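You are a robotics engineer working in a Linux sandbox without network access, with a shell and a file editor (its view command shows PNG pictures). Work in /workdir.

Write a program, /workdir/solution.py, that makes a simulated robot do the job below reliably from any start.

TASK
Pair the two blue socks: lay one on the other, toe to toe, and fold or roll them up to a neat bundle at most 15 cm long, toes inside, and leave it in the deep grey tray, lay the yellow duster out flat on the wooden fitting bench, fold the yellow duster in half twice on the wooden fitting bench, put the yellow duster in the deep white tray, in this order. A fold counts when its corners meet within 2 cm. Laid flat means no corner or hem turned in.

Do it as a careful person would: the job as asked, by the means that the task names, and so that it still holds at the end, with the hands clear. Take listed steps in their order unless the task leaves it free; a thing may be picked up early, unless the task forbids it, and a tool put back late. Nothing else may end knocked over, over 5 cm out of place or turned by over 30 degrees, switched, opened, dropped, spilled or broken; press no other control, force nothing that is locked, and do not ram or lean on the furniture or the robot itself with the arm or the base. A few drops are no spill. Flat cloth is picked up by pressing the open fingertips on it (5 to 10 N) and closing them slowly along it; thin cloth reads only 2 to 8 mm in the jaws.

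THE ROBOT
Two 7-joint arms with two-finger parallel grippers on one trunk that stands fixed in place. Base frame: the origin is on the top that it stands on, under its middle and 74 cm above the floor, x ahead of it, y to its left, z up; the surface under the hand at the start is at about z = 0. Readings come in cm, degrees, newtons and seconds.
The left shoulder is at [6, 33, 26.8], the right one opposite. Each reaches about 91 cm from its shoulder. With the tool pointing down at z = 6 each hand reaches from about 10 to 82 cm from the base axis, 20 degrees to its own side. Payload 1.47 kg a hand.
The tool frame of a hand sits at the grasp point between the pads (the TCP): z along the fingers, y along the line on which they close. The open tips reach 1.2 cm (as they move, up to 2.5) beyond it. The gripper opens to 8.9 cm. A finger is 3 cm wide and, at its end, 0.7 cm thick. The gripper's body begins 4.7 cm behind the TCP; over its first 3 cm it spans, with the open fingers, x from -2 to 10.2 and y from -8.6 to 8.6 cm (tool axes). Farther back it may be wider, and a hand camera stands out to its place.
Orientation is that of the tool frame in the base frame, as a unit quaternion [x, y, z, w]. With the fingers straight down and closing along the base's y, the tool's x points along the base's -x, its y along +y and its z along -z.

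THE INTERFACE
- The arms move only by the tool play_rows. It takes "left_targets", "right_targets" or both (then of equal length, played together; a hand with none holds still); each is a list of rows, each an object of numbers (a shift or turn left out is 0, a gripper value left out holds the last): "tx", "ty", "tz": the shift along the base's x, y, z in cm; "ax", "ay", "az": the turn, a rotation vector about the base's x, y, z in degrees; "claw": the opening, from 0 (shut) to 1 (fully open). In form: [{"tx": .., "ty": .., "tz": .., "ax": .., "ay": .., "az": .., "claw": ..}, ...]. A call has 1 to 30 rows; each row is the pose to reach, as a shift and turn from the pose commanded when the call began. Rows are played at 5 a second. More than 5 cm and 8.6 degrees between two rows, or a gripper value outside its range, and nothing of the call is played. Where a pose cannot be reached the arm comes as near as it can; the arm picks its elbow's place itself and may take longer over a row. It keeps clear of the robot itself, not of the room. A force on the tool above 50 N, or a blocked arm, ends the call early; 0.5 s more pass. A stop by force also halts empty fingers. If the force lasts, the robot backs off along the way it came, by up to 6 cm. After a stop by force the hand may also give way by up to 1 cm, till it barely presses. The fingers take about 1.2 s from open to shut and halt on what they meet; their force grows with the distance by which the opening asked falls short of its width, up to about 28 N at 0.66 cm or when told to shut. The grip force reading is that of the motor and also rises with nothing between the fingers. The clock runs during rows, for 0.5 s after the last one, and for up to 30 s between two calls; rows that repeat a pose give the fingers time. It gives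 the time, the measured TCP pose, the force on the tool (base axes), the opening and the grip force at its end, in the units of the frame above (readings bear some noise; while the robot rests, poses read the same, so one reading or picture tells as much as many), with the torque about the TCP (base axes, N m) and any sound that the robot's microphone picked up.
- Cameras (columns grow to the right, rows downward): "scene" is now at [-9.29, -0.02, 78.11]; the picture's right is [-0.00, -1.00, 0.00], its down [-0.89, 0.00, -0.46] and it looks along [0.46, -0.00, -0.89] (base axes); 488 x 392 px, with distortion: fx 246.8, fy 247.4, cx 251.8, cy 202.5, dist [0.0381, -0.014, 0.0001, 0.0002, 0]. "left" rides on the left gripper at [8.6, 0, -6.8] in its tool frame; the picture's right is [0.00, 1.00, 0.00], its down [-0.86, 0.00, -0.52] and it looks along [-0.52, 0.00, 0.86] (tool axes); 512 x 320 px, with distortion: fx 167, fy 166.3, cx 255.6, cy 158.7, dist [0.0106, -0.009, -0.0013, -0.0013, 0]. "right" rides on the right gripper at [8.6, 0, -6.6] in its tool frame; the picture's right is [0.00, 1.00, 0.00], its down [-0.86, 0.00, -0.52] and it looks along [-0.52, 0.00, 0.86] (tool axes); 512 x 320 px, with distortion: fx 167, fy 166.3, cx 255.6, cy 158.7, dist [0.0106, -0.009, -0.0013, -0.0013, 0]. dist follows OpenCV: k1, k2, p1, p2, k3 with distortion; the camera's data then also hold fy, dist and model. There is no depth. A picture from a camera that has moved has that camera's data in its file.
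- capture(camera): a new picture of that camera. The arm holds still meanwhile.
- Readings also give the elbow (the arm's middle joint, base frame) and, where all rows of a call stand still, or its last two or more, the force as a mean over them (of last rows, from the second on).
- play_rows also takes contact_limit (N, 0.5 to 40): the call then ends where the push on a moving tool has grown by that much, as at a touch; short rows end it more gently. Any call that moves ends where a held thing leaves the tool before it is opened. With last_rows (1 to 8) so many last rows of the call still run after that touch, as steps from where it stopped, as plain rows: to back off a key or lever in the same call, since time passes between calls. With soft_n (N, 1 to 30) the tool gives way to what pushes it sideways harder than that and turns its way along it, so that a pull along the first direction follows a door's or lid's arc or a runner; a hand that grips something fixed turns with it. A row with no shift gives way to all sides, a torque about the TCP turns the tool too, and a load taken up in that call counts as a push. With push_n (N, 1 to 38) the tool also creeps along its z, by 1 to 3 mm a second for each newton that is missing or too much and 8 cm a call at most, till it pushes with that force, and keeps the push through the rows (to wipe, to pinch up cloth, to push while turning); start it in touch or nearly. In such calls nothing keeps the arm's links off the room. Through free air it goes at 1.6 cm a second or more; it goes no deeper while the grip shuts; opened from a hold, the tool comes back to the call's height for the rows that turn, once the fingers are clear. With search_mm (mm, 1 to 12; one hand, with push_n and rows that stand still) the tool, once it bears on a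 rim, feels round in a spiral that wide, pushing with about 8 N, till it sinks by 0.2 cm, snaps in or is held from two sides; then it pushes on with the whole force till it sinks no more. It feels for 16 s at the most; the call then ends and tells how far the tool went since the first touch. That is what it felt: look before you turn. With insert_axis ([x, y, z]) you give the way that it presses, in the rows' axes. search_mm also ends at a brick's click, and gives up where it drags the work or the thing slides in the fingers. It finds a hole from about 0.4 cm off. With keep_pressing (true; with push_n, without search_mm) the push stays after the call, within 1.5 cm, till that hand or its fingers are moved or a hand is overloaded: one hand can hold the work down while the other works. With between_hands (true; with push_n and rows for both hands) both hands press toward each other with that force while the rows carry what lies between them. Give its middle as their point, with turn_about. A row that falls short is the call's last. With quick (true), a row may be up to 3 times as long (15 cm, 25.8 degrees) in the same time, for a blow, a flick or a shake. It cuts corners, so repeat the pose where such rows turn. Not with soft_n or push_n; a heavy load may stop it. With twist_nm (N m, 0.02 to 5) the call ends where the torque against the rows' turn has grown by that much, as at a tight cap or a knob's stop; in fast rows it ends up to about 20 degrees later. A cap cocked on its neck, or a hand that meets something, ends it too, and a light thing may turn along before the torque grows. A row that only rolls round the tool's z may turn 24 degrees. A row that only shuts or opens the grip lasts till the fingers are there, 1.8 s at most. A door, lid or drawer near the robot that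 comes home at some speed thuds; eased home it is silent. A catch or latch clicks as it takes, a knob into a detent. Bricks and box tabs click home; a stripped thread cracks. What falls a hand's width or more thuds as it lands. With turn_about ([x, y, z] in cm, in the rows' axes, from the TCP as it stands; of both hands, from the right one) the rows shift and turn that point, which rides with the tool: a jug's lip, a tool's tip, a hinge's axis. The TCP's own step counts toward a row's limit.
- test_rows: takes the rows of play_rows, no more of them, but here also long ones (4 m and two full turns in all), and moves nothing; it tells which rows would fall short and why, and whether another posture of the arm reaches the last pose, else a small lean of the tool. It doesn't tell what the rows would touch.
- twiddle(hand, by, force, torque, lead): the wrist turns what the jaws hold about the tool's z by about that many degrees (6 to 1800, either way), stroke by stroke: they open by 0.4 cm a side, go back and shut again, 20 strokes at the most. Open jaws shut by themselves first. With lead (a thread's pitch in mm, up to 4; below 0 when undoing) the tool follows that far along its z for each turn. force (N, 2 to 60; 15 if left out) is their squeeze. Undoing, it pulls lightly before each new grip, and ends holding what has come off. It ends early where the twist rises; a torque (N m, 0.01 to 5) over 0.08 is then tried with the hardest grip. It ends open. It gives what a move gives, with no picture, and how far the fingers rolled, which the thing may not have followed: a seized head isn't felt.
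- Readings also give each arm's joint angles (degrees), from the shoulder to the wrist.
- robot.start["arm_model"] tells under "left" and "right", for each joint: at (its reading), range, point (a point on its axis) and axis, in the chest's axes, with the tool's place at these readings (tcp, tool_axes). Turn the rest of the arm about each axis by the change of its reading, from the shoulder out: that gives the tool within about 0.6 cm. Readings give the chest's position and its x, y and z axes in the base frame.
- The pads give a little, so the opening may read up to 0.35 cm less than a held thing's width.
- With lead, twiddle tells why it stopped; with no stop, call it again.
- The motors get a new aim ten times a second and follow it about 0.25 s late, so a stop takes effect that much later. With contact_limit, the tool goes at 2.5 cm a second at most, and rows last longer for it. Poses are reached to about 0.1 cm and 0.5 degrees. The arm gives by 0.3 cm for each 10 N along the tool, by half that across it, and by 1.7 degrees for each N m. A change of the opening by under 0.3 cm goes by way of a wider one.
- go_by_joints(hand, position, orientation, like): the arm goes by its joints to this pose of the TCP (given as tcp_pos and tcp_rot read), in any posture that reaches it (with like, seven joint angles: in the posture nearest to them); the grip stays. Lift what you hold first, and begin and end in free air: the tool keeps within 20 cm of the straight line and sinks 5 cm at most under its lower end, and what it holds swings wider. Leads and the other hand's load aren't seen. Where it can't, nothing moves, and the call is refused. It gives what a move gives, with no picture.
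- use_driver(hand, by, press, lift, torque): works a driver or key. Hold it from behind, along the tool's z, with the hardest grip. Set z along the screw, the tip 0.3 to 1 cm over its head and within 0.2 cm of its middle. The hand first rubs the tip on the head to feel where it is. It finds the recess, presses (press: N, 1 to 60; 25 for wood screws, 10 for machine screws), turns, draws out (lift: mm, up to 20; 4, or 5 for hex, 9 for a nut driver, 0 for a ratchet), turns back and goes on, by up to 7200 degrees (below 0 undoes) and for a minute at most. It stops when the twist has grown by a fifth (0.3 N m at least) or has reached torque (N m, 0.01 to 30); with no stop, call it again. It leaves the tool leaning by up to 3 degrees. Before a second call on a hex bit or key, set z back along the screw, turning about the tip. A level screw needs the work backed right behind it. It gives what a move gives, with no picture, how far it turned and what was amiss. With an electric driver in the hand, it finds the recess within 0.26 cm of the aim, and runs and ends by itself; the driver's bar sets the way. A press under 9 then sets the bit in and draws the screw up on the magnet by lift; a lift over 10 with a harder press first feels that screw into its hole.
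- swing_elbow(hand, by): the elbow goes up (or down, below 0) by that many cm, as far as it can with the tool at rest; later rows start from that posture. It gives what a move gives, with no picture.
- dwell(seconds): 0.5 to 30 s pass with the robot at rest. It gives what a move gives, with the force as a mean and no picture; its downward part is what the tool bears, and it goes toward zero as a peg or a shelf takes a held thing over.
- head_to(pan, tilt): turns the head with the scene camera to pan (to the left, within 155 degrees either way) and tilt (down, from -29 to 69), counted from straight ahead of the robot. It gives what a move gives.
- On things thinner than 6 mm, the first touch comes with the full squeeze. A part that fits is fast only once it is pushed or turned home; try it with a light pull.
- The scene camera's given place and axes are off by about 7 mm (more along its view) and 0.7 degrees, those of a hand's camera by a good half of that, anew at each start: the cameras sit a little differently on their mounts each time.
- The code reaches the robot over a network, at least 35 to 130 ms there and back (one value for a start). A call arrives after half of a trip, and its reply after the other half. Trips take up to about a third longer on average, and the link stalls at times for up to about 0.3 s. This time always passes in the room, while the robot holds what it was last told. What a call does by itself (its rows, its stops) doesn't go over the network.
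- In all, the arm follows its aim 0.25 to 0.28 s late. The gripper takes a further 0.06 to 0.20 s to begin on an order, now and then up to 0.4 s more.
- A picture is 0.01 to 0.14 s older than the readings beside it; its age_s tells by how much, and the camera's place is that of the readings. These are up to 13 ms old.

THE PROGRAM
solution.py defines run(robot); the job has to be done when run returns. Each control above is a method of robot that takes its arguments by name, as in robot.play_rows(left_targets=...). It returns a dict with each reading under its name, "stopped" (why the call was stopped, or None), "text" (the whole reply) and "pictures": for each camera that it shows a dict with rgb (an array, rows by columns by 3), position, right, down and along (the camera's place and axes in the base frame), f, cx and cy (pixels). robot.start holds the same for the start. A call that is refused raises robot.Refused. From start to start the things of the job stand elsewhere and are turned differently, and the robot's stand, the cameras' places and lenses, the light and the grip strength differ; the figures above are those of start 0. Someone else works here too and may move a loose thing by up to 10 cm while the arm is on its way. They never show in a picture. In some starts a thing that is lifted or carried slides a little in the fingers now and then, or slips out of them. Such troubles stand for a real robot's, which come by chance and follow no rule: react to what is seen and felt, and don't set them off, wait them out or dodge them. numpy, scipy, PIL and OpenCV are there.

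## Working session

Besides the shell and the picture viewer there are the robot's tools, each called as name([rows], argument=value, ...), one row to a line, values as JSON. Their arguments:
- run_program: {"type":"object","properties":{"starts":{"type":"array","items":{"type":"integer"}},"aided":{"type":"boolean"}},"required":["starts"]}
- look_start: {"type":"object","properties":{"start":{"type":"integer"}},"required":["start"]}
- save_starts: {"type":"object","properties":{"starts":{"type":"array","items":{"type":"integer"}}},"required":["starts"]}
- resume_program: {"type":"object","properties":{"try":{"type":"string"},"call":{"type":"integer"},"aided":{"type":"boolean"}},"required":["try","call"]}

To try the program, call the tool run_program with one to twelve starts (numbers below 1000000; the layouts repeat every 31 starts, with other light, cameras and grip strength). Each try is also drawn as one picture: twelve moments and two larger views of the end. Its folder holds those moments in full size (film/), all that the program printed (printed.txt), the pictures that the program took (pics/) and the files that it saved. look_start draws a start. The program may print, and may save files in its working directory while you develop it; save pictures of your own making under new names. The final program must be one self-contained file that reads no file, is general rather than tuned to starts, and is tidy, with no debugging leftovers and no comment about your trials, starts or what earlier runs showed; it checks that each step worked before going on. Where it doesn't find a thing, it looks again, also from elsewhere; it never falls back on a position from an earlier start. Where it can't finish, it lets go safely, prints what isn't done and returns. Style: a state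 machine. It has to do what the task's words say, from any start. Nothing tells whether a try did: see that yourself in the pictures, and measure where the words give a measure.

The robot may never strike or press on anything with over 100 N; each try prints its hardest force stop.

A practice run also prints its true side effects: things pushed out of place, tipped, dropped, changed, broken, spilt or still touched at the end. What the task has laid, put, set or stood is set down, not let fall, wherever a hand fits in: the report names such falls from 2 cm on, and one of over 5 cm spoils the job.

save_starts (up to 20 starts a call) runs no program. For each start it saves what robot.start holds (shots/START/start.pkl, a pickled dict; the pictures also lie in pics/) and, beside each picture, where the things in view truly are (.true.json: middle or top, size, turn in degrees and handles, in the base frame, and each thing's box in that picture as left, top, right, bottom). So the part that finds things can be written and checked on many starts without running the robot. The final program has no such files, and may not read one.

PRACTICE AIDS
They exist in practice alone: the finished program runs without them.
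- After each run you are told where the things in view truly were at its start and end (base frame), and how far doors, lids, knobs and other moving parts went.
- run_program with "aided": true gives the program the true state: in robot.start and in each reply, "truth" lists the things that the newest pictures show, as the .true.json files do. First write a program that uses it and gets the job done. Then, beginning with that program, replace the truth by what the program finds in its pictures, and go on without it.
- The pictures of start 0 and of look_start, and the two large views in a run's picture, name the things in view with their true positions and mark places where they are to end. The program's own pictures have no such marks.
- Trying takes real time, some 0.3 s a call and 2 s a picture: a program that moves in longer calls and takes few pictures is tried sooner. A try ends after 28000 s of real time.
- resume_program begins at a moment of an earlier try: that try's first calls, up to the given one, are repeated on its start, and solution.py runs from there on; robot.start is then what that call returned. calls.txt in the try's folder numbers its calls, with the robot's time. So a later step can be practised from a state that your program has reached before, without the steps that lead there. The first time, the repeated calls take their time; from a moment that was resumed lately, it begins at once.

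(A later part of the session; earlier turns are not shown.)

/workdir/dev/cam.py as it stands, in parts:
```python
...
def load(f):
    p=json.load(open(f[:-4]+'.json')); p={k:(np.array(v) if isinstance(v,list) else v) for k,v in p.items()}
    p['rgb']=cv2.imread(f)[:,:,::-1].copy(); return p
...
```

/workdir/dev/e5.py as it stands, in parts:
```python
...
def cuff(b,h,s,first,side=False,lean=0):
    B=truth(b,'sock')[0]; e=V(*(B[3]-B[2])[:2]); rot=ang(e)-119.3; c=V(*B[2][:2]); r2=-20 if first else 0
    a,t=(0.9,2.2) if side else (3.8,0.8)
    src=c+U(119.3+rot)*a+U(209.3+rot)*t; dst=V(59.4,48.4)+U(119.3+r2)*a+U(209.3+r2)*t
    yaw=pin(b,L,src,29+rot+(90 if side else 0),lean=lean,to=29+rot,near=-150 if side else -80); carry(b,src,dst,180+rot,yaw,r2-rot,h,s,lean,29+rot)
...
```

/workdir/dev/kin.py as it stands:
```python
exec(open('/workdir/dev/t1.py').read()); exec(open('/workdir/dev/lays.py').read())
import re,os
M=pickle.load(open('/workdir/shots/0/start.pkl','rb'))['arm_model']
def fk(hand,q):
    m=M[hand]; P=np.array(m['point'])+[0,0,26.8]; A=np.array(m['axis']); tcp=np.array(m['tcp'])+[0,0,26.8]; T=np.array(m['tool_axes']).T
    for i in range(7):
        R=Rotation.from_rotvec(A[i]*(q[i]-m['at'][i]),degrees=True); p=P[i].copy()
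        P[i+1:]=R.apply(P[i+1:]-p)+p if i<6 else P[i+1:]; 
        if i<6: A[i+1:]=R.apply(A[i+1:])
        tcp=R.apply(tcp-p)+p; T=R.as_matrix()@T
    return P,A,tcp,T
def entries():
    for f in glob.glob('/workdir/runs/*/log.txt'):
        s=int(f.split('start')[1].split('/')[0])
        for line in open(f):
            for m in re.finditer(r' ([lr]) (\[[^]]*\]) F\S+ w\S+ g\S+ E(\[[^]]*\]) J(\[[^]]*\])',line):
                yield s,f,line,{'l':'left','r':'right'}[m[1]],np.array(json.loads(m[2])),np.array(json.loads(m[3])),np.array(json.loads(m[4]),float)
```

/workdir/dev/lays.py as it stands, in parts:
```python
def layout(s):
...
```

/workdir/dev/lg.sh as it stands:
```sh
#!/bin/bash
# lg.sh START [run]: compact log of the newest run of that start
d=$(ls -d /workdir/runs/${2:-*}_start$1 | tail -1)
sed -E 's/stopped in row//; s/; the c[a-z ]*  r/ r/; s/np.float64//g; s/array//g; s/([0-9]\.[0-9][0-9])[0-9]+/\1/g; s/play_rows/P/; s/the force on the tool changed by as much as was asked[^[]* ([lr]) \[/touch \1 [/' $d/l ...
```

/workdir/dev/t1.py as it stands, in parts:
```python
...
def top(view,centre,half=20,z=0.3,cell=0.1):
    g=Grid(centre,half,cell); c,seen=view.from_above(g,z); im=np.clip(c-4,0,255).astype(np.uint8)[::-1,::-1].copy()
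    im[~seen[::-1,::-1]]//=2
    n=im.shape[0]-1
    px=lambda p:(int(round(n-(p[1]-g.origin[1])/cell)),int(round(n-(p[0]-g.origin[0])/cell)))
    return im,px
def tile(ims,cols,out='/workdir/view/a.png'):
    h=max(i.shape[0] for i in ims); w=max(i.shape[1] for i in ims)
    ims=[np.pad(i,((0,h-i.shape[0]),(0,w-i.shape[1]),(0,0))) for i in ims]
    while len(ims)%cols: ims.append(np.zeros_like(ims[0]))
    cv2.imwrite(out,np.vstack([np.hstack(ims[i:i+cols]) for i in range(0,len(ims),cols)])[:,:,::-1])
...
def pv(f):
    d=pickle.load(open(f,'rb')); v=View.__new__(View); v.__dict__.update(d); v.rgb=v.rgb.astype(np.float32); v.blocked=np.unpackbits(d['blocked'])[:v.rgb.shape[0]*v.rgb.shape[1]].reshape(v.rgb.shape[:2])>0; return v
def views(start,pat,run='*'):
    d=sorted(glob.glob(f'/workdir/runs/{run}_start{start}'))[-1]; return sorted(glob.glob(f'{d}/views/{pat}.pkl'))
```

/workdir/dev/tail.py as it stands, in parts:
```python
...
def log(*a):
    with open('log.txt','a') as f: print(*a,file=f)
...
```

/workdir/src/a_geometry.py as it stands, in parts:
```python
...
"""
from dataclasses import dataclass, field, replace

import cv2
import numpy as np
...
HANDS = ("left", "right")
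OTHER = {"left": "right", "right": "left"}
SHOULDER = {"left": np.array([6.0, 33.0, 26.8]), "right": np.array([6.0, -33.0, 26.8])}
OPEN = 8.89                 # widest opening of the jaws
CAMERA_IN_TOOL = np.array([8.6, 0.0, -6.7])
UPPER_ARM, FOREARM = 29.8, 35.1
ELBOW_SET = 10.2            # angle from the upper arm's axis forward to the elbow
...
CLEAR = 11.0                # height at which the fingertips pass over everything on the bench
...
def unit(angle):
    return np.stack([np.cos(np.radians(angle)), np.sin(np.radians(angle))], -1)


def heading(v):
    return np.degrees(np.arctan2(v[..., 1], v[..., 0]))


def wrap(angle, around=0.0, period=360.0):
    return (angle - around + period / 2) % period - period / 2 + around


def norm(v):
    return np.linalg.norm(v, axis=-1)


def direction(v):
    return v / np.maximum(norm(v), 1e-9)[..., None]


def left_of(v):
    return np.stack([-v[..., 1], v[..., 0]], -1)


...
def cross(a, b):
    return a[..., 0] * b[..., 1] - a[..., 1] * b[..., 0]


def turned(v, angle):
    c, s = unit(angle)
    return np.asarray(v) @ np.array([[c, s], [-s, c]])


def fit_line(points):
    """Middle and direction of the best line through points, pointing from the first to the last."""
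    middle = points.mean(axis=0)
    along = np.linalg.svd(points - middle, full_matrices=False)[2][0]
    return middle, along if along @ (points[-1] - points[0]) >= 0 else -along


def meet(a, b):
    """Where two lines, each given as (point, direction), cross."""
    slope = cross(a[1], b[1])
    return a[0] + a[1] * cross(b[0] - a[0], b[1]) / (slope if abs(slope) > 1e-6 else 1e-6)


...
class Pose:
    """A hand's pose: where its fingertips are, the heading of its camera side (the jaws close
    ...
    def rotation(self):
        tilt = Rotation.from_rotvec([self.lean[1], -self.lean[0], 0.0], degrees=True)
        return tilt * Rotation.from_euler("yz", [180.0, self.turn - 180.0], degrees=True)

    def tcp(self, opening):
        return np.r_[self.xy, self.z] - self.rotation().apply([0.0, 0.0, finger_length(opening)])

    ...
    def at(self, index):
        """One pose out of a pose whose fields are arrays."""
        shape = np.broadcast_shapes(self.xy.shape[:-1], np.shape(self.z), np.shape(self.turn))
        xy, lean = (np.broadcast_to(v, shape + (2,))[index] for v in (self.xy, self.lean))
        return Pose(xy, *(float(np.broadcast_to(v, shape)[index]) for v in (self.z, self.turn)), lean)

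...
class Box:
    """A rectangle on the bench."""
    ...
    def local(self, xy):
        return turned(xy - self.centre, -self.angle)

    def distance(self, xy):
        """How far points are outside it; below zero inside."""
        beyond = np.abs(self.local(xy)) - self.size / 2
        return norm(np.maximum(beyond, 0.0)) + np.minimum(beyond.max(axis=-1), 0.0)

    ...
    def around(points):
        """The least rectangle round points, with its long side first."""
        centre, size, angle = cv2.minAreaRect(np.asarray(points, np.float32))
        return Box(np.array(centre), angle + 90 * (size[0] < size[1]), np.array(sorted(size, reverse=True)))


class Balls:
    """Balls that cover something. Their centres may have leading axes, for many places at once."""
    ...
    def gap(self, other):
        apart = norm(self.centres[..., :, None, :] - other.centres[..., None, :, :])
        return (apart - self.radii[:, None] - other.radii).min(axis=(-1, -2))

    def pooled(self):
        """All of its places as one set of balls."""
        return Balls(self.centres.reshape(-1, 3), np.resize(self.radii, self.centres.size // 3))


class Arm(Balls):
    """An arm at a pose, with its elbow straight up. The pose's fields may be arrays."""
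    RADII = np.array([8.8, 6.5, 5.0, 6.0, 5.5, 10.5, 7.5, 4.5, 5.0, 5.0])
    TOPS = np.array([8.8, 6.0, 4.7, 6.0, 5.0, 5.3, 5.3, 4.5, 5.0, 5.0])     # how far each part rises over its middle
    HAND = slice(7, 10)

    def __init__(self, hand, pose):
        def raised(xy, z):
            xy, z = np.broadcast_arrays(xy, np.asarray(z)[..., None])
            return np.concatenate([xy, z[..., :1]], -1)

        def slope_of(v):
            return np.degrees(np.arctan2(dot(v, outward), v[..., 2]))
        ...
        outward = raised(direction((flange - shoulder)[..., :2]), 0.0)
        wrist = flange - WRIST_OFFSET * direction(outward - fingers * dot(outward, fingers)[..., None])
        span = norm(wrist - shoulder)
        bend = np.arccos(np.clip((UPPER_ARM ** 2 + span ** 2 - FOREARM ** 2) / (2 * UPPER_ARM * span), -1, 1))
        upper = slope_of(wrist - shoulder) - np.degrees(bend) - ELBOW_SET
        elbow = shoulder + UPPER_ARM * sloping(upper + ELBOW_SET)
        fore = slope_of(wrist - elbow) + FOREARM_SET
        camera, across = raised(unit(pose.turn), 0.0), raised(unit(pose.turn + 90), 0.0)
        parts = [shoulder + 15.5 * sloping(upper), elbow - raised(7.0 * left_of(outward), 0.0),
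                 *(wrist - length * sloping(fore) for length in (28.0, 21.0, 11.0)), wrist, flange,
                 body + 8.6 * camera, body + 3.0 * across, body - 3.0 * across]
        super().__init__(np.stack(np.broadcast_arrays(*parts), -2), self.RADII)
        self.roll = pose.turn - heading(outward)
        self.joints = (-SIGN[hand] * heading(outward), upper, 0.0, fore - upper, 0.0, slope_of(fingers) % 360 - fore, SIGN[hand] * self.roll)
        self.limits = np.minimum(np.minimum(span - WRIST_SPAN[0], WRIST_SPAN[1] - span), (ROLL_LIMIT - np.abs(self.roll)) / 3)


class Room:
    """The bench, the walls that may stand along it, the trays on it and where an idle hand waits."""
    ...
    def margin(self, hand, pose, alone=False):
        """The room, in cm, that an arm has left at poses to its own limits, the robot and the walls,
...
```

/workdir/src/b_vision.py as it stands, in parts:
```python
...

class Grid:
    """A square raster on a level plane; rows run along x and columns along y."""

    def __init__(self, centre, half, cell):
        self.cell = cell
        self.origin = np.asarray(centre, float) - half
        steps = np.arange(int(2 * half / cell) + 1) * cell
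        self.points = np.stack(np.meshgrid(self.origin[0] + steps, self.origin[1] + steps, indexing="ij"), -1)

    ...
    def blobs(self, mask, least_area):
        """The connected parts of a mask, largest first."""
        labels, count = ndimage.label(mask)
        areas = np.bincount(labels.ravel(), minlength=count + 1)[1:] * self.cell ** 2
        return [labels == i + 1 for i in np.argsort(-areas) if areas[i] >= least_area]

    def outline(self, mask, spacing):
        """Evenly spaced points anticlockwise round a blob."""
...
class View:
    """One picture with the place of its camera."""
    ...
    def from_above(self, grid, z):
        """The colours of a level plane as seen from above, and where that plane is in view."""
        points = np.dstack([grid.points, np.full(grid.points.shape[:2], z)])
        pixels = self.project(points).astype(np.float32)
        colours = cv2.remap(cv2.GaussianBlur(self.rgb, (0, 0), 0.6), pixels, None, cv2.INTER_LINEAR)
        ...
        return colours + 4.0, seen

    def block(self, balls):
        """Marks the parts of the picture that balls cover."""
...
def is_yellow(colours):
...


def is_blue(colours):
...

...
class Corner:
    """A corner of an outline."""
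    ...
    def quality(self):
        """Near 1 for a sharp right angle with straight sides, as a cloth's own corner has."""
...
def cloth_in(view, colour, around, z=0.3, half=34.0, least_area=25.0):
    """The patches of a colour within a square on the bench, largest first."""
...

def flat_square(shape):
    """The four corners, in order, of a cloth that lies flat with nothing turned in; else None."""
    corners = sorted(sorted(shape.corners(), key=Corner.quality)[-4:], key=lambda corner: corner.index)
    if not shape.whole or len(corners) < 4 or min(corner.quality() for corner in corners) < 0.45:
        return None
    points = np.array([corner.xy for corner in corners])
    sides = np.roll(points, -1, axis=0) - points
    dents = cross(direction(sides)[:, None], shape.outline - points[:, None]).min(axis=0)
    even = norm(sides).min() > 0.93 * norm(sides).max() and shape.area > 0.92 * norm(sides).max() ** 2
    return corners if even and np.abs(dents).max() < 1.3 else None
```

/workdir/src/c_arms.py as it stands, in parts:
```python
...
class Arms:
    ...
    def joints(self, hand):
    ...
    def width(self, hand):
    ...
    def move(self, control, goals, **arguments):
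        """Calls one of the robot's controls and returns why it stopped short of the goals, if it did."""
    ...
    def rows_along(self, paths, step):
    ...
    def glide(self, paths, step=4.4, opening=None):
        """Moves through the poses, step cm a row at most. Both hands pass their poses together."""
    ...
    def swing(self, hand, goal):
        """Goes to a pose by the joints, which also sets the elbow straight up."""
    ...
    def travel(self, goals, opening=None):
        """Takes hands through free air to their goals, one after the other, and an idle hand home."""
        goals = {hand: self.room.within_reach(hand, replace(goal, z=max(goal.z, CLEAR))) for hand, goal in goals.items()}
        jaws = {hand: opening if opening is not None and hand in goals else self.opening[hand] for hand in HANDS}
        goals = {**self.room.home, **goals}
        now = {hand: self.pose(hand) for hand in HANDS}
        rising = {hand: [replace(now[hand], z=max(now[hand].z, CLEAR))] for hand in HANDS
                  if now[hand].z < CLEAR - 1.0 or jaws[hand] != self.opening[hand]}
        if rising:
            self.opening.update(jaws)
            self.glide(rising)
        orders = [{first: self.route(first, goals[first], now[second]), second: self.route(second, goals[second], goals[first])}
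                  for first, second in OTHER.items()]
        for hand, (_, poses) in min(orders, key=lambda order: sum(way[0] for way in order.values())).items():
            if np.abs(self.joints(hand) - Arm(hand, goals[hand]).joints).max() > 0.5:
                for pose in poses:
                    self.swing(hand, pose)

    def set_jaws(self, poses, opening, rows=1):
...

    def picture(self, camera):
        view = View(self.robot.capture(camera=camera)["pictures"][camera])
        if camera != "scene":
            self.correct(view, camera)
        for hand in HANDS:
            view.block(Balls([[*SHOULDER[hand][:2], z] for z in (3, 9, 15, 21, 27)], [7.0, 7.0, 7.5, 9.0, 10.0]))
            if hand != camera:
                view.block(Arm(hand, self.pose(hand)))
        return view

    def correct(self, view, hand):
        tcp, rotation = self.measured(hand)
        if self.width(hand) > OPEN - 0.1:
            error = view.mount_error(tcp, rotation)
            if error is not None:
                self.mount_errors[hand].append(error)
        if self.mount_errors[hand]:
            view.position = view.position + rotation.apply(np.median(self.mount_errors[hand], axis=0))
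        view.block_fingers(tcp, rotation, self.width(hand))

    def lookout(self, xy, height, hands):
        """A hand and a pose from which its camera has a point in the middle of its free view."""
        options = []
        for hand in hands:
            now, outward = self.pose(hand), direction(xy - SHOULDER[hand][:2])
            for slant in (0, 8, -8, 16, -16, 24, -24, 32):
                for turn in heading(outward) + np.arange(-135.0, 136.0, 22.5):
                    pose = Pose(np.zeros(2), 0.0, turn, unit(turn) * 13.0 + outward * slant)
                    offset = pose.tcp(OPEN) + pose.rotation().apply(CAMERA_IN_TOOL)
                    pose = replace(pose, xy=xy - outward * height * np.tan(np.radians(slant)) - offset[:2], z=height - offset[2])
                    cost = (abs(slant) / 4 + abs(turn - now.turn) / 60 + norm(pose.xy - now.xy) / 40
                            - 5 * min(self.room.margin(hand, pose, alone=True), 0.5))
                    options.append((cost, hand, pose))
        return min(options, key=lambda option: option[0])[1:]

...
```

```bash
cd /workdir; for s in 13 5; do W=250 dev/lg.sh $s | grep "^\[\|like" | grep -v "capture\|head"; done;  W=250 dev/lg.sh 0 | grep "^\[\|like\|==" | grep -v "capture\|head" | sed -E 's/F\[[^]]*\] w\S+ g\S+//'
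```

```text
[7] go_by_joints  r3 t10.6   l [20.47,58.15,12.2] F[0.1,0.4,0.0] w8.89 g0.0 E[2,26,55] J[-59,-27,-2,161,-1,46,0]
     like [-60, -29, 0, 160, 0, 48, 0]
[8] go_by_joints  r2 t12.9 stopped (right hand): the arm was blocked r [56.86,-20.98,29.1] F[-1.3,0.4,-0.3] w8.89 g0.0 E[12,-33,56] J[-36,2,46,108,9,62,117]
     like [25, 17, 0, 111, 0, 52, 90]
[7] go_by_joints  r3 t10.4   l [20.48,58.1,12.18] F[0.3,0.9,0.6] w8.88 g0.1 E[2,26,55] J[-59,-27,-1,161,-1,46,1]
     like [-60, -29, 0, 160, 0, 48, 0]
[8] go_by_joints  r1 t11.6 stopped (right hand): the arm was blocked (forearm on something outside) r [32.39,0.85,35.84] F[-0.3,0.5,0.1] w8.88 g0.1 E[21,-40,51] J[140,-39,-61,106,-36,93,-93]
     like [53, 32, 0, 89, 0, 59, -64]
== s0
== home
[7] go_by_joints  r4 t10.3   l [20.53,58.1,12.2]  E[1,26,55] J[-58,-27,-2,161,-1,46,1]
     like [-60, -29, 0, 160, 0, 48, 0]
[8] go_by_joints  r4 t13.8   r [24.62,-55.19,12.18]  E[0,-27,55] J[-50,-27,0,161,0,46,0]
     like [-50, -29, 0, 160, 0, 48, 0]
== grey
[15] go_by_joints  r2 t20.6   l [2.07,50.36,28.55]  E[16,10,42] J[-114,-69,-4,155,9,90,-73]
     like [-122, -68, 0, 153, 0, 93, -80]
[16] go_by_joints  r1 t21.4   r [24.64,-55.19,12.19]  E[0,-27,55] J[-50,-27,0,161,0,46,-1]
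     like [-50, -29, 0, 160, 0, 48, 0]
== socks
[18] go_by_joints  r2 t24.0   l [34.08,49.27,28.46]  E[-8,26,52] J[-30,-42,0,146,0,62,1]
     like [-30, -42, 0, 145, 0, 64, 0]
[19] go_by_joints  r1 t24.8   r [24.63,-55.19,12.19]  E[0,-27,55] J[-50,-27,0,161,0,46,-1]
     like [-50, -29, 0, 160, 0, 48, 0]
== white
[21] go_by_joints  r2 t27.9   l [20.18,5.38,28.49]  E[1,42,55] J[65,-30,6,135,-10,79,112]
     like [73, -29, 0, 133, 0, 82, 113]
[22] go_by_joints  r1 t28.7   r [24.64,-55.19,12.19]  E[0,-27,55] J[-50,-27,0,161,0,46,0]
     like [-50, -29, 0, 160, 0, 48, 0]
== heap
[24] go_by_joints  r3 t32.0   l [20.46,58.11,12.23]  E[1,26,55] J[-59,-27,-1,161,-1,46,0]
     like [-60, -29, 0, 160, 0, 48, 0]
[25] go_by_joints  r3 t35.9   r [47.88,25.86,27.8]  E[18,-15,47] J[57,37,-1,64,-6,60,29]
     like [57, 35, 0, 64, 0, 61, 27]
[27] go_by_joints  r1 t36.8   l [20.51,58.09,12.25]  E[1,26,55] J[-59,-27,-1,161,-1,46,0]
     like [-60, -29, 0, 160, 0, 48, 0]
[28] go_by_joints  r3 t39.7   r [24.62,-55.24,12.18]  E[1,-26,56] J[-51,-27,2,161,1,46,-1]
     like [-50, -29, 0, 160, 0, 48, 0]
```

```bash
cd /workdir; python - <<'E'
p='src/c_arms.py'; s=open(p).read()
s=s.replace('''            if np.abs(self.joints(hand) - Arm(hand, goals[hand]).joints).max() > 0.5:
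                for pose in poses:
                    self.swing(hand, pose)
''','''            if len(self.rows_along({hand: [goals[hand]]}, 0.5)[hand]) > 1 or abs(self.joints(hand)[2]) > 15:
                for pose in poses:
                    self.swing(hand, pose)

    def straighten(self, hand):
        """Brings an arm out of whatever posture it has: low into the nearest roomy place, then elbow up."""
        now = self.pose(hand)
        places = Pose(Grid(now.xy, 36.0, 3.0).points.reshape(-1, 2), CLEAR + 3.0, now.turn)
        other = Arm(OTHER[hand], self.pose(OTHER[hand]))
        room = np.minimum(self.room.margin(hand, places), Arm(hand, places).gap(other))
        place = places.at(np.argmax(np.minimum(room, 5.0) - norm(places.xy - now.xy) / 20))
        self.glide({hand: [place]})
        self.swing(hand, place)
''')
open(p,'w').write(s)
E
cat > /tmp/a.py <<'E'
exec(open('/workdir/dev/t1.py').read())
ims=[]
for s in (0,27):
  for f in views(s,'*','020'):
    if '_s0' in f and '006' in f or 'heap' in f: continue
    v=pv(f); im=v.rgb.copy(); im[v.blocked]=im[v.blocked]*[1,.6,1]; ims.append(cv2.resize(im.astype(np.uint8),None,fx=.72,fy=.72,interpolation=cv2.INTER_AREA))
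tile(ims,4)
E
python /tmp/a.py
```

```text
(no output)
```

View /workdir/view/a.png

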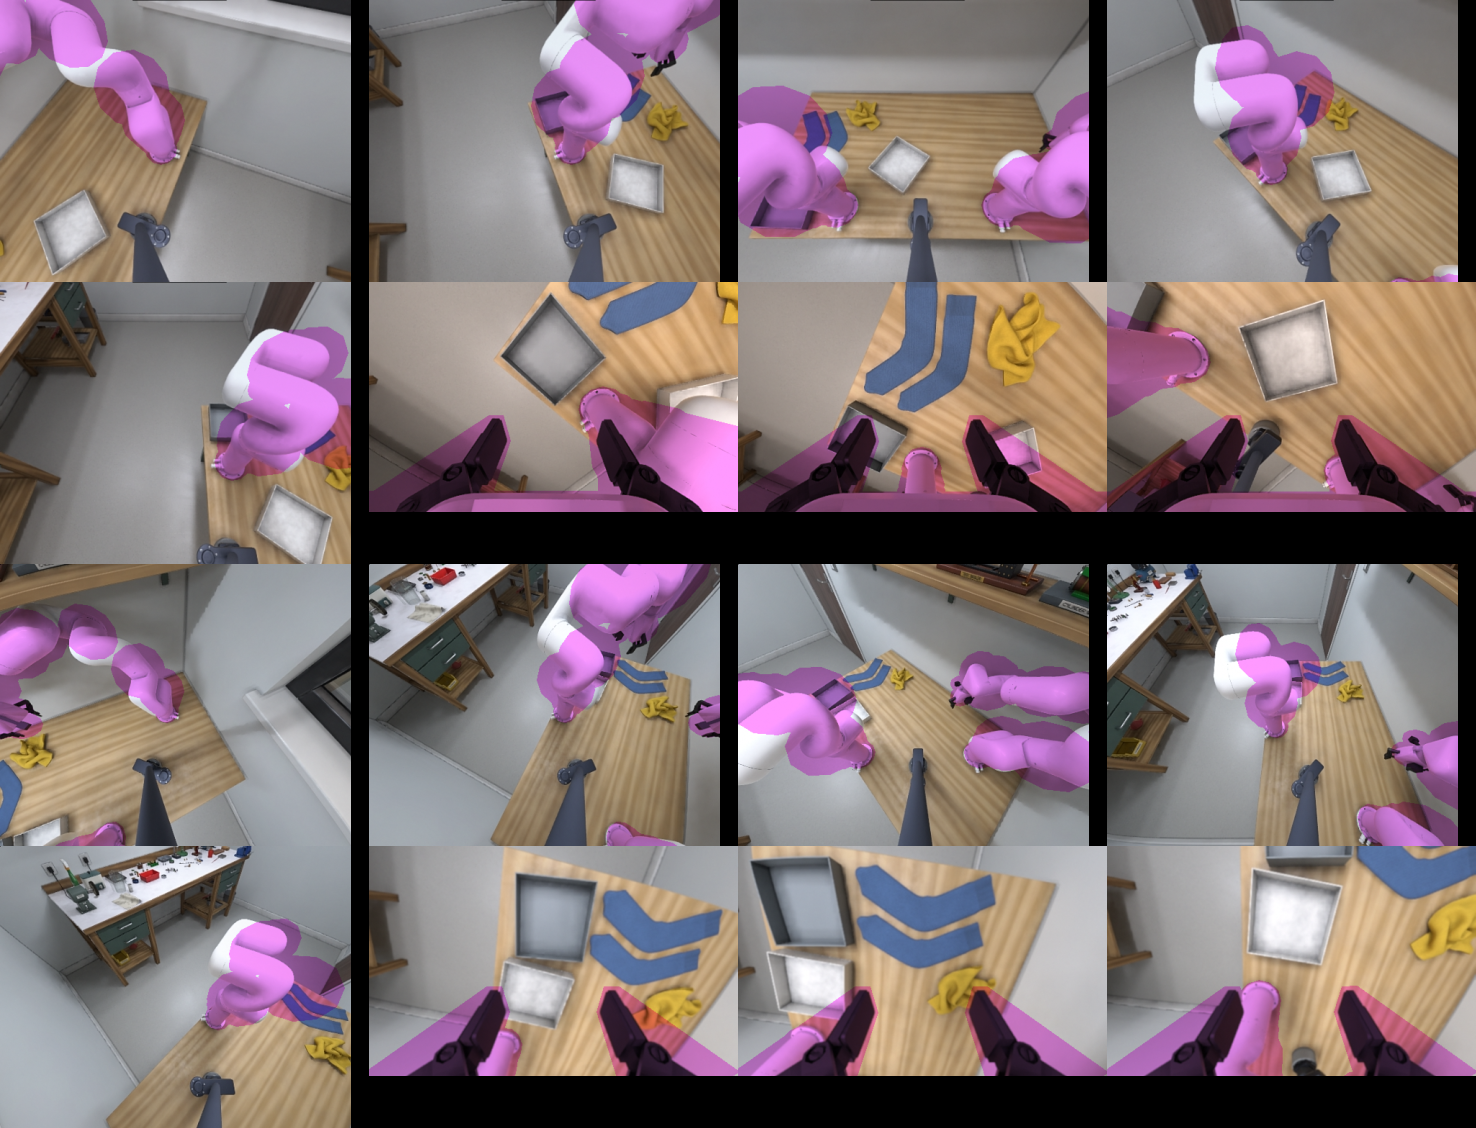

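```bash
cd /workdir; grep -h "left the tool\|slid\|slip" runs/*/log.txt runs/*/printed.txt | cut -c1-200 | head; grep -l "left the tool" runs/*/log.txt; grep -c "holds nothing\|moved" runs/*/log.txt | grep -v ":0"; grep -h "^shift" runs/01[5-8]*/log.txt | awk '{print $3,$4,$5,$6}' | tr -d '[]' | awk '{d=sqrt($1*$1+$2*$2); if ($1=="None"||d>0.9) print}' | head -20; ls runs | wc -l
```

```text
[6] play_rows real 24.9 sim 14.5 stopped in row 19 (left hand): the held thing left the tool; the comma  left [54.64, -5.95, 3.03] F[-0.3, -0.2, -0.2] w0.09 g0.0
[37] play_rows 14 r4 t57.9 stopped in row 3 (right hand): the held thing left the tool; the commanded pose is now the  l [42.6,7.42,5.23] F[-0.3,0.3,1.1] w0.35 g21.1 E[16,27,54] J[29,13,5,134,-2,33,84
SETBACK stopped in row 3 (right hand): the held thing left the tool; the commanded pose is now the measured one
[23] play_rows 16 r12 t41.5 stopped in row 14 (right hand): the held thing left the tool; the commanded pose is now th  l [31.39,1.8,26.67] F[0.4,-0.4,1.7] w0.27 g28.3 E[2,33,56] J[30,-15,19,126,5,69,
SETBACK stopped in row 14 (right hand): the held thing left the tool; the commanded pose is now the measured one
[139] play_rows 3 r9 t215.3 stopped in row 3 (right hand): the held thing left the tool; the commanded pose is now the  l [28.86,-1.16,3.22] F[-0.2,0.3,0.5] w0.24 g20.7 E[15,26,55] J[24,13,31,142,-12,
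SB stopped in row 3 (right hand): the held thing left the tool; the commanded pose is now the measured one
[23] play_rows 16 r5 t39.5 stopped in row 3 (right hand): the held thing left the tool; the commanded pose is now the  l [44.58,7.1,4.94] F[0.8,-1.6,3.0] w0.44 g28.0 E[19,30,53] J[4,18,30,130,-16,35,9
SETBACK stopped in row 3 (right hand): the held thing left the tool; the commanded pose is now the measured one
[60] play_rows 30 r13 t99.5 stopped in row 14 (left hand): the held thing left the tool; the commanded pose is now the  l [34.9,-2.17,26.96] F[-0.2,-0.2,0.2] w0.0 g0.1 E[7,29,56] J[16,-5,34,114,3,70,-
runs/007_start248/log.txt
runs/015_start7/log.txt
runs/016_start131/log.txt
runs/016_start162/log.txt
runs/016_start193/log.txt
runs/016_start224/log.txt
runs/016_start255/log.txt
runs/016_start286/log.txt
runs/016_start317/log.txt
runs/016_start348/log.txt
runs/016_start38/log.txt
runs/016_start69/log.txt
runs/016_start7/log.txt
runs/015_start224/log.txt:2
runs/015_start7/log.txt:1
runs/016_start100/log.txt:16
runs/016_start162/log.txt:16
runs/016_start224/log.txt:16
runs/016_start348/log.txt:8
runs/016_start7/log.txt:16
runs/018_start8/log.txt:2
 0.1 -0.9 
83
```

```bash
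cd /workdir; cat > /tmp/a.py <<'E'
exec(open('/workdir/dev/kin.py').read())
rows=[]
for s in sorted(map(int,os.listdir('/workdir/shots'))):
    R=layout(s%31); d=pickle.load(open(f'/workdir/shots/{s}/start.pkl','rb'))
    T=[t for c in('scene','left','right') for t in json.load(open(f'/workdir/shots/{s}/pics/000_{c}.true.json'))['things']]
    for c in ('scene','left','right'):
        v=View(d['pictures'][c]); g=Grid((30,10),90,0.5); col,seen=v.from_above(g,0); w=np.log(col[...,0]/col[...,2]); dist=R.bench.distance(g.points); br=col.max(-1)
        inside=seen&(dist<-2)&(w>0.25)&~is_yellow(col)&(br>50); out=seen&(dist>3)&(dist<15)&(br>50)
        if inside.sum()<500: continue
        m=np.median(w[inside]); r=[c=='scene',m,np.percentile(w[inside],5)-m,np.median(w[out])-m if out.any() else np.nan,np.percentile(w[out],90)-m if out.any() else np.nan]
        col,seen=v.from_above(g,4.6); w=np.log(col[...,0]/col[...,2])
        for k in('white','grey'):
            t=R.trays.get(k); sel=seen&(t.distance(g.points)<-2)&(col.max(-1)>45) if t else seen&False
            ok=sel.sum()>700 and c!='scene'
            r+=[np.median(w[sel])-m,np.percentile(w[sel],90)-m,np.percentile(col[sel][:,1],70)/np.median(col[inside][:,1])] if ok else [np.nan]*3
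        rows.append(r)
a=np.array(rows,float)
for sc in(1,0):
    b=a[a[:,0]==sc]; print('scene' if sc else 'hand',len(b))
    for q in (0,5,50,95,100): print(q,np.nanpercentile(b[:,1:],q,axis=0))
E
python /tmp/a.py 2>&1 | grep -v Warn | grep -v "return f"
```

```text
scene 54
0 [ 0.36 -0.22 -0.48 -0.45   nan   nan   nan   nan   nan   nan]
5 [ 0.4  -0.16 -0.48 -0.45   nan   nan   nan   nan   nan   nan]
50 [ 0.52 -0.12 -0.46 -0.43   nan   nan   nan   nan   nan   nan]
95 [ 0.58 -0.08 -0.43 -0.36   nan   nan   nan   nan   nan   nan]
100 [ 0.64 -0.08 -0.42 -0.34   nan   nan   nan   nan   nan   nan]
hand 108
0 [ 0.34 -0.23 -0.46 -0.45 -0.5  -0.48  1.34 -0.56 -0.56  0.96]
5 [ 0.42 -0.16 -0.46 -0.44 -0.49 -0.47  1.36 -0.56 -0.55  1.  ]
50 [ 0.51 -0.12 -0.44 -0.42 -0.47 -0.46  1.61 -0.55 -0.55  1.12]
95 [ 0.59 -0.09 -0.39 -0.34 -0.44 -0.42  1.78 -0.54 -0.53  1.19]
100 [ 0.7  -0.08 -0.37 -0.3  -0.43 -0.4   1.83 -0.53 -0.51  1.23]
```

```bash
cd /workdir; python - <<'E'
p='src/a_geometry.py'; s=open(p).read()
s=s.replace("RADII = np.array([8.8, 6.5, 5.0, 6.0, 5.5, 10.5, 7.5, 4.5, 5.0, 5.0])","RADII = np.array([8.8, 6.5, 6.5, 5.0, 6.0, 5.5, 10.5, 7.5, 4.5, 5.0, 5.0])")
s=s.replace("TOPS = np.array([8.8, 6.0, 4.7,","TOPS = np.array([8.8, 6.0, 6.0, 4.7,").replace("HAND = slice(7, 10)","HAND = slice(-3, None)")
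s=s.replace("elbow - raised(7.0 * left_of(outward), 0.0),","*(elbow + raised(side * left_of(outward), 0.0) for side in (-7.0, 1.5)),")
a=s.index('    def pooled(self):'); b=s.index('class Arm(Balls)'); s=s[:a].rstrip()+'\n\n\n'+s[b:]
open(p,'w').write(s)

p='src/b_vision.py'; s=open(p).read()
a=s.index('def flat_square')
s=s[:a]+'''def square_corners(shape):
    """The corners, in order, of a patch that has four square corners and straight sides; else None."""
    corners = sorted(sorted(shape.corners(), key=Corner.quality)[-4:], key=lambda corner: corner.index)
    if not shape.whole or len(corners) < 4 or min(corner.quality() for corner in corners) < 0.45:
        return None
    points = np.array([corner.xy for corner in corners])
    sides = np.roll(points, -1, axis=0) - points
    dents = cross(direction(sides)[:, None], shape.outline - points[:, None]).min(axis=0)
    return corners if np.abs(dents).max() < 1.3 else None


class Sock:
    """The middle line of a sock, or of two that lie on each other: from the toe by the bend to the cuff."""

    def __init__(self, shape):
        self.shape, box = shape, shape.box
        along, across = box.local(shape.points).T
        marks = np.linspace(-1, 1, 15) * max(box.size[0] / 2 - 5.0, 1.0)
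        slices = [across[np.abs(along - mark) < 0.5] for mark in marks]
        line = box.centre + turned(np.c_[marks, [piece.mean() for piece in slices]], box.angle)
        halves = fit_line(line[5::-1]), fit_line(line[-6:])
        self.bend = meet(*halves) if abs(cross(halves[0][1], halves[1][1])) > 0.4 else line[7]
        ends = []
        for _, outward in halves:
            out = (shape.points - self.bend) @ outward
            ends.append((np.sum(out > out.max() - 2.5), outward, self.bend + outward * out.max()))
        (_, self.foot, self.toe), (_, self.leg, self.cuff) = sorted(ends, key=lambda end: end[0])
        self.chord = direction(self.cuff - self.toe)
        self.heel_side = np.sign(cross(self.chord, self.bend - self.toe))      # 1 on the chord's left
        self.length = norm(self.toe - self.bend) + norm(self.cuff - self.bend)
        self.width = max(np.ptp(piece) for piece in slices)

    def on_foot(self, back, aside):
        """The point that lies so far back from the toe, and so far from the middle line toward the sole."""
        return self.toe - self.foot * back - left_of(self.foot) * self.heel_side * aside


class Surfaces:
    """Where a level plane in a picture shows cloth, wood, or something grey or white."""

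    def __init__(self, view, grid, z):
        colours, seen = view.from_above(grid, z)
        self.cloth = seen & (is_yellow(colours) | is_blue(colours))
        bare = seen & ~self.cloth & (colours.max(axis=-1) > 30)
        self.warmth = np.log(colours[..., 0] / colours[..., 2])
        self.brightness = colours[..., 1]
        self.wood = bare & (self.warmth > np.percentile(np.r_[self.warmth[bare], 0.5], 88) - 0.3)
        self.plain = bare & ~self.wood


def bench_in(views):
    """The rectangle of the wooden top that the robot stands on."""
    grid = Grid((20.0, 10.0), 115.0, 0.5)
    wood = np.any([Surfaces(view, grid, 0.0).wood for view in views], axis=0)
    wood = ndimage.binary_opening(wood, iterations=3)
    parts = grid.blobs(ndimage.binary_dilation(wood, iterations=4), 3000.0)
    return Box.around(grid.points[parts[0] & wood]) if parts else None


def trays_in(view, bench, around):
    """The trays that a hand's picture shows near a point, each as (how white it is, its rim)."""
    grid = Grid(around, 42.0, 0.4)
    rim, foot = Surfaces(view, grid, TRAY_HEIGHT), Surfaces(view, grid, 0.0)
    on_bench = bench.distance(grid.points) < 1.0
    plain = rim.plain & on_bench & ~foot.wood
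    inside = (plain - 3.0 * rim.wood - 0.7 * foot.wood - 1.0 * ~on_bench).astype(np.float32)
    outside = (rim.wood | foot.wood).astype(np.float32)
    offsets, trays = Grid(np.zeros(2), 18.0, grid.cell).points, []
    for _ in range(2):
        fits = []
        for angle in np.arange(0.0, 90.0, 2.5):
            beyond = Box(np.zeros(2), angle, np.full(2, TRAY_SIDE)).distance(offsets)
            score = sum(cv2.filter2D(values, -1, part.astype(np.float32), borderType=cv2.BORDER_CONSTANT)
                        for values, part in ((inside, beyond < 0), (outside, (beyond >= 0) & (beyond < 1.6))))
            fits.append((score.max(), Box(grid.points.reshape(-1, 2)[score.argmax()], angle, np.full(2, TRAY_SIDE))))
        tray = max(fits, key=lambda fit: fit[0])[1]
        within = tray.distance(grid.points) < -0.5
        if plain[within].mean() < 0.5 or rim.wood[within].mean() > 0.05:
            break
        near, floor = rim.wood & (tray.distance(grid.points) < 12.0), plain & (tray.distance(grid.points) < -2.0)
        brighter = np.percentile(rim.brightness[floor], 70) / np.median(rim.brightness[near])
        warmer = np.median(rim.warmth[floor]) - np.median(rim.warmth[near])
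        trays.append(((brighter - 1.28) / 0.2 + (warmer + 0.51) / 0.05, tray))
        inside[within] = -3.0
    return trays
'''
s=s.replace('''class Grid:''','''TRAY_SIDE, TRAY_HEIGHT, TRAY_FLOOR = 20.0, 4.6, 0.4


class Grid:''',1)
open(p,'w').write(s)

p='src/c_arms.py'; s=open(p).read()
a=s.index('    def picture(self'); b=s.index('    def correct(')
s=s[:a]+'''    def scene(self, pan, tilt=66.0):
        self.move(self.robot.head_to, {}, pan=pan, tilt=tilt)
        return self.picture("scene")

    def picture(self, camera):
        view = View(self.robot.capture(camera=camera)["pictures"][camera])
        if camera != "scene":
            self.correct(view, camera)
            view.block(Arm(OTHER[camera], self.pose(OTHER[camera])))
            for base in SHOULDER.values():
                view.block(Balls([[*base[:2], z] for z in (3, 9, 15, 21, 27)], [6.0, 6.0, 6.5, 8.5, 10.0]))
        return view

'''+s[b:]
a=s.index('    def lookout(')
s=s[:a]+'''    def lookout(self, box, hands):
        """A hand and a pose from which its camera has a box on the bench in view, clear of its fingers."""
        options, marks = [], np.c_[box.corners(), np.zeros(4)]
        for hand, height, slant, roll in product(hands, (36.0, 44.0), (0, 8, -8, 16, -16, 24, -24, 32), np.arange(-135.0, 136.0, 22.5)):
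            now, outward = self.pose(hand), direction(box.centre - SHOULDER[hand][:2])
            turn = heading(outward) + roll
            pose = Pose(np.zeros(2), 0.0, turn, unit(turn) * 13.0 + outward * slant)
            camera = np.r_[box.centre - outward * height * np.tan(np.radians(slant)), height]
            tip = camera - pose.tcp(OPEN) - pose.rotation().apply(CAMERA_IN_TOOL)
            pose = replace(pose, xy=tip[:2], z=tip[2])
            right, down, along = CAMERA_AXES @ pose.rotation().inv().apply(marks - camera).T
            cut = np.max([np.abs(right) - 1.4 * along, -down - 0.88 * along, down - 0.13 * along, np.zeros(4)])
            cost = (cut + height / 8 + abs(slant) / 4 + abs(turn - now.turn) / 90 + norm(pose.xy - now.xy) / 40
                    - 5 * min(self.room.margin(hand, pose, alone=True), 0.5))
            options.append((cost, hand, pose))
        return min(options, key=lambda option: option[0])[1:]

    def look(self, box, hands=HANDS):
        """A picture of a part of the bench from above."""
        hand, pose = self.lookout(box, hands)
        self.travel({hand: pose}, OPEN)
        return self.picture(hand)
'''
open(p,'w').write(s)
p='src/a_geometry.py'; s=open(p).read()
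s=s.replace("from dataclasses import dataclass, field, replace\n","from dataclasses import dataclass, field, replace\nfrom itertools import product\n")
s=s.replace("UPPER_ARM, FOREARM =","CAMERA_AXES = np.array([[0.0, 1.0, 0.0], [-0.855, 0.0, -0.518], [-0.518, 0.0, 0.855]])     # right, down, along\nUPPER_ARM, FOREARM =")
open(p,'w').write(s)
E
cat > /tmp/a.py <<'E'
exec(open('/workdir/dev/kin.py').read())
import time
for s in (0,27,13,5):
    R=layout(s); vs=[pv(f) for f in views(s,'*scene_s0','020')]
    for v in vs: v.blocked[:]=False
    t=time.time(); b=bench_in(vs); print(s,b,R.bench.centre,round(time.time()-t,1))
    for f in views(s,'*t_*','020'):
        v=pv(f); t=time.time(); ts=trays_in(v,b,v.position[:2]); 
        print('  ',f[-18:],[(round(float(w),1),(t.centre-R.trays['white' if w>0 else 'grey'].centre).round(1).tolist(),round(wrap(t.angle-R.trays['white' if w>0 else 'grey'].angle,0,90))) for w,t in ts],round(time.time()-t,1))
        if 'socks' in f:
            for sh in cloth_in(v,is_blue,v.position[:2],half=40):
                k=Sock(sh); print('     ',sh.whole,round(sh.area),k.toe,k.bend,k.cuff,heading(k.foot).round(),heading(k.leg).round(),heading(k.chord).round(1),k.heel_side,k.length.round(1),k.width.round(1),k.on_foot(4.3,3.4))
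E
python /tmp/a.py
```

```text
0 Box(centre=array([33.75, -0.75]), angle=90.0, size=array([134.5,  80.5])) [34.5 -0.5] 0.1
   /017_left_grey.pkl [(-1.3, [0.4, -0.0], 2)] 0.3
   020_left_socks.pkl [] 0.2
      True 307 [22.05 50.99] [40.22 42.  ] [57.9  51.34] 154.0 28.0 0.6 -1.0 40.3 9.8 [24.4  46.03]
      False 283 [22.12 62.73] [40.13 53.65] [55.18 61.47] 153.0 27.0 -2.2 -1.0 37.1 9.6 [24.43 57.76]
   023_left_white.pkl [(2.1, [0.2, -0.1], -1)] 0.4
   026_right_heap.pkl [(3.1, [0.3, -0.1], 2)] 0.3
27 Box(centre=array([27.95,  7.18]), angle=44.64849853515625, size=array([137.84,  81.91])) [27.6  7.1] 0.1
   /018_left_grey.pkl [(1.8, [0.3, 0.1], 2), (-1.1, [0.2, -0.2], 0)] 0.4
   021_left_socks.pkl [(-0.2, [-0.9, 0.8], 0), (4.2, [-1.2, 1.5], 2)] 0.4
      True 315 [63.31 60.85] [70.01 41.45] [89.25 35.67] 109.0 -17.0 -44.1 -1.0 40.6 10.1 [61.5  55.68]
      True 313 [55.   52.65] [61.75 33.28] [80.86 27.5 ] 109.0 -17.0 -44.2 -1.0 40.5 10.0 [53.2  47.47]
   024_left_white.pkl [(2.4, [0.2, -0.1], -1)] 0.4
   028_right_heap.pkl [(5.1, [-2.8, 3.6], -1)] 0.3
13 Box(centre=array([30.12, 24.34]), angle=89.64849090576172, size=array([136.76,  82.05])) [29.5 24.5] 0.1
5 Box(centre=array([29.76,  7.16]), angle=44.19307327270508, size=array([144.11,  84.58])) [27.6  7.1] 0.1
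```

```bash
cd /workdir; python - <<'E'
p='src/b_vision.py'; s=open(p).read()
s=s.replace('''    return Box.around(grid.points[parts[0] & wood]) if parts else None
''','''    if not parts:
        return None
    rim = grid.outline(ndimage.binary_erosion(parts[0], iterations=4), 1.0)
    box = Box.around(rim)
    for tolerance in (4.0, 2.0, 1.0):
        fit = least_squares(lambda x: Box(x[:2], x[2], x[3:]).distance(rim), np.r_[box.centre, box.angle, box.size],
                            loss="arctan", f_scale=tolerance)
        box = Box(fit.x[:2], fit.x[2], fit.x[3:])
    return box
''')
open(p,'w').write(s)
E
cat > /tmp/a.py <<'E'
exec(open('/workdir/dev/kin.py').read())
ims=[]
for s in (0,27,13,5):
    R=layout(s); vs=[pv(f) for f in views(s,'*scene_s0','020')]
    for v in vs: v.blocked[:]=False
    b=bench_in(vs); print(s,b,R.bench.centre,Room(b).wall_offsets-R.wall_offsets)
    g=Grid((20.,10),115,.5); w=np.sum([Surfaces(v,g,0).wood for v in vs],axis=0); im=np.dstack([w*80]*3).astype(np.uint8)
    for bb,c in((b,(255,0,0)),(R.bench,(0,255,0))): cv2.polylines(im,[((bb.corners()-g.origin)/.5)[:,::-1].round().astype(np.int32)],True,c)
    ims.append(im[::-1,::-1][40:400,40:420].copy())
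tile(ims,4)
E
python /tmp/a.py
```

```text
0 Box(centre=array([33.94, -0.94]), angle=np.float64(89.56628185113804), size=array([133.94,  79.21])) [34.5 -0.5] [0.05 0.15]
27 Box(centre=array([27.99,  7.51]), angle=np.float64(44.816313391392214), size=array([136.53,  81.1 ])) [27.6  7.1] [1.46 0.65]
13 Box(centre=array([29.5 , 24.37]), angle=np.float64(89.97875861060278), size=array([135.25,  80.18])) [29.5 24.5] [1.08 0.74]
5 Box(centre=array([29.82,  7.08]), angle=np.float64(44.08430186564778), size=array([142.39,  83.62])) [27.6  7.1] [3.97 2.39]
```

View /workdir/view/a.png

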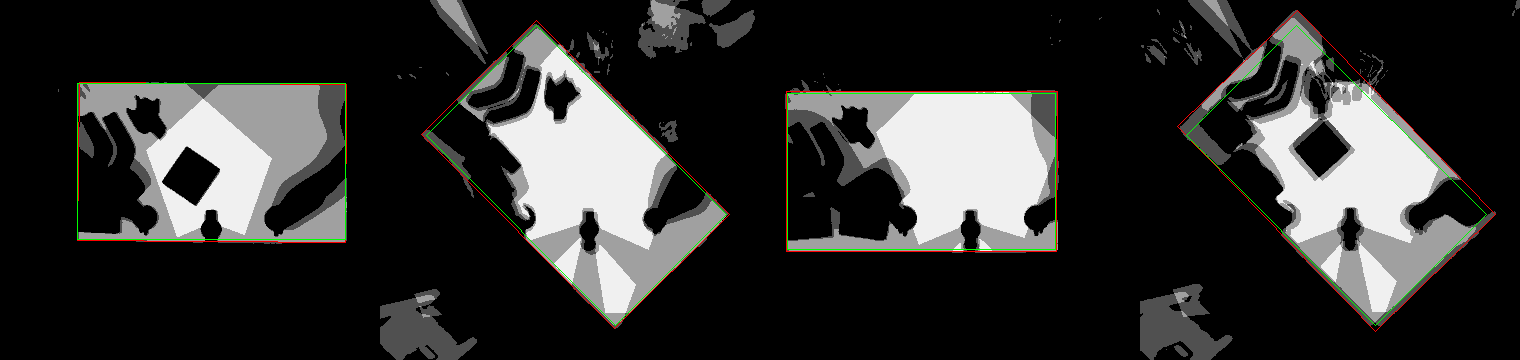

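```bash
cd /workdir; python - <<'E'
p='src/b_vision.py'; s=open(p).read()
a=s.index('def bench_in'); b=s.index('def trays_in')
s=s[:a]+'''def bench_in(views):
    """The rectangle of the wooden top that the robot stands on, from the head's pictures. It is
    fitted to the wood's edges together with the error in the camera's mounting."""
    grid = Grid((20.0, 10.0), 115.0, 0.5)
    woods = [ndimage.binary_opening(Surfaces(view, grid, 0.0).wood, iterations=3) for view in views]
    parts = grid.blobs(ndimage.binary_dilation(np.any(woods, axis=0), iterations=4), 3000.0)
    if not parts:
        return None
    rough = Box.around(grid.points[parts[0] & np.any(woods, axis=0)])
    rays = []
    for view, wood in zip(views, woods):
        edge = grid.points[ndimage.binary_dilation(~wood) & wood & ndimage.binary_erosion(view.from_above(grid, 0.0)[1], iterations=3)]
        edge = edge[np.abs(rough.distance(edge)) < 9.0][::3]
        rays.append((np.c_[edge, np.zeros(len(edge))] - view.position) @ view.axes.T)

    def misfit(x, tolerance):
        bench, shift, twist = Box(x[:2], x[2], BENCH_SIZE), x[3:6], Rotation.from_rotvec(x[6:], degrees=True)
        parts = [x[3:] * tolerance * 0.4] * 8
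        for view, local in zip(views, rays):
            origin, ray = view.position + shift @ view.axes, twist.apply(local) @ view.axes
            parts.append(bench.distance(origin[:2] - ray[:, :2] * origin[2] / ray[:, 2:]))
        return np.concatenate(parts)

    x = np.r_[rough.centre, rough.angle, np.zeros(6)]
    for tolerance in (4.0, 2.0, 1.0):
        x = least_squares(misfit, x, loss="arctan", f_scale=tolerance, args=(tolerance,)).x
    return Box(x[:2], x[2], BENCH_SIZE)


'''+s[b:]
s=s.replace("TRAY_SIDE, TRAY_HEIGHT,","BENCH_SIZE = np.array([134.0, 78.0])\nTRAY_SIDE, TRAY_HEIGHT,")
open(p,'w').write(s)
E
python /tmp/a.py
```

```text
0 Box(centre=array([33.05,  0.35]), angle=np.float64(89.57045557395823), size=array([134.,  78.])) [34.5 -0.5] [-1.45 -1.1 ]
27 Box(centre=array([26.76,  6.56]), angle=np.float64(44.705129056436796), size=array([134.,  78.])) [27.6  7.1] [-0.33  0.9 ]
13 Box(centre=array([28.27, 24.81]), angle=np.float64(90.21734909195168), size=array([134.,  78.])) [29.5 24.5] [-1.13 -0.2 ]
5 Box(centre=array([26.67,  6.55]), angle=np.float64(44.623928234960914), size=array([134.,  78.])) [27.6  7.1] [-0.42  0.95]
```

```bash
cd /workdir; cat > /tmp/a.py <<'E'
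exec(open('/workdir/dev/t1.py').read())
ims=[]
for s in (0,2,4,13,16):
    L=open(f'/workdir/runs/018_start{s}/log.txt').read(); res=[json.loads(l[4:]) for l in L.split('\n') if l.startswith('RES')]; print(s,[(r['v'],round(r['w1'],2)) for r in res])
    for pat in ('*half0','*half3','*half3','*fold2'):
        fs=views(s,pat,'018'); k=len(ims)%4
        if k==2:
            v=pv(fs[-1]); ims.append(cv2.resize(v.rgb.astype(np.uint8),None,fx=.7,fy=.7)); continue
        v=[v for v in map(pv,fs) if v.position[2]>30][-1]; sh=cloth_in(v,is_yellow,v.position[:2])[0]; ims.append(top(v,sh.box.centre,17 if k<3 else 12,z=0.8,cell=0.14 if k<3 else 0.1)[0])
tile(ims,4)
E
python /tmp/a.py
```

```text
0 [([0, 0, 6.5, -1, 0.5], 1.27), ([8, 22, 5, 0.4, 0.25], 1.28), ([22, 22, 4, 0.3, 0.25], 0.34), ([8, 22, 5, 0.4, 0.25], 1.27)]
2 [([7, 16, 6.5, 0.4, 0.25], 0.9), ([0, 0, 5, 0.4, 0.8], 0.71), ([10, 25, 3.7, 0.3, 0.25], 0.41), ([7, 16, 6.5, 0.4, 0.25], 1.08)]
4 [([14, 14, 5, 0.4, 0.25], 1.38), ([0, 0, 5, -1, 0.3], 0.75), ([0, 0, 6.5, -1, 0.5], 1.18), ([14, 14, 5, 0.4, 0.25], 0.56)]
13 [([22, 22, 4, 0.3, 0.25], 0.3), ([7, 16, 6.5, 0.4, 0.25], 0.63), ([0, 0, 5, 0.4, 0.8], 0.44), ([7, 16, 6.5, 0.4, 0.25], 1.11)]
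16 [([7, 16, 6.5, 0.4, 0.25], 0.9), ([0, 0, 5, 0.4, 0.8], 0.91), ([10, 25, 3.7, 0.3, 0.25], 0.44), ([0, 0, 5, 0.4, 0.8], 0.63)]
```

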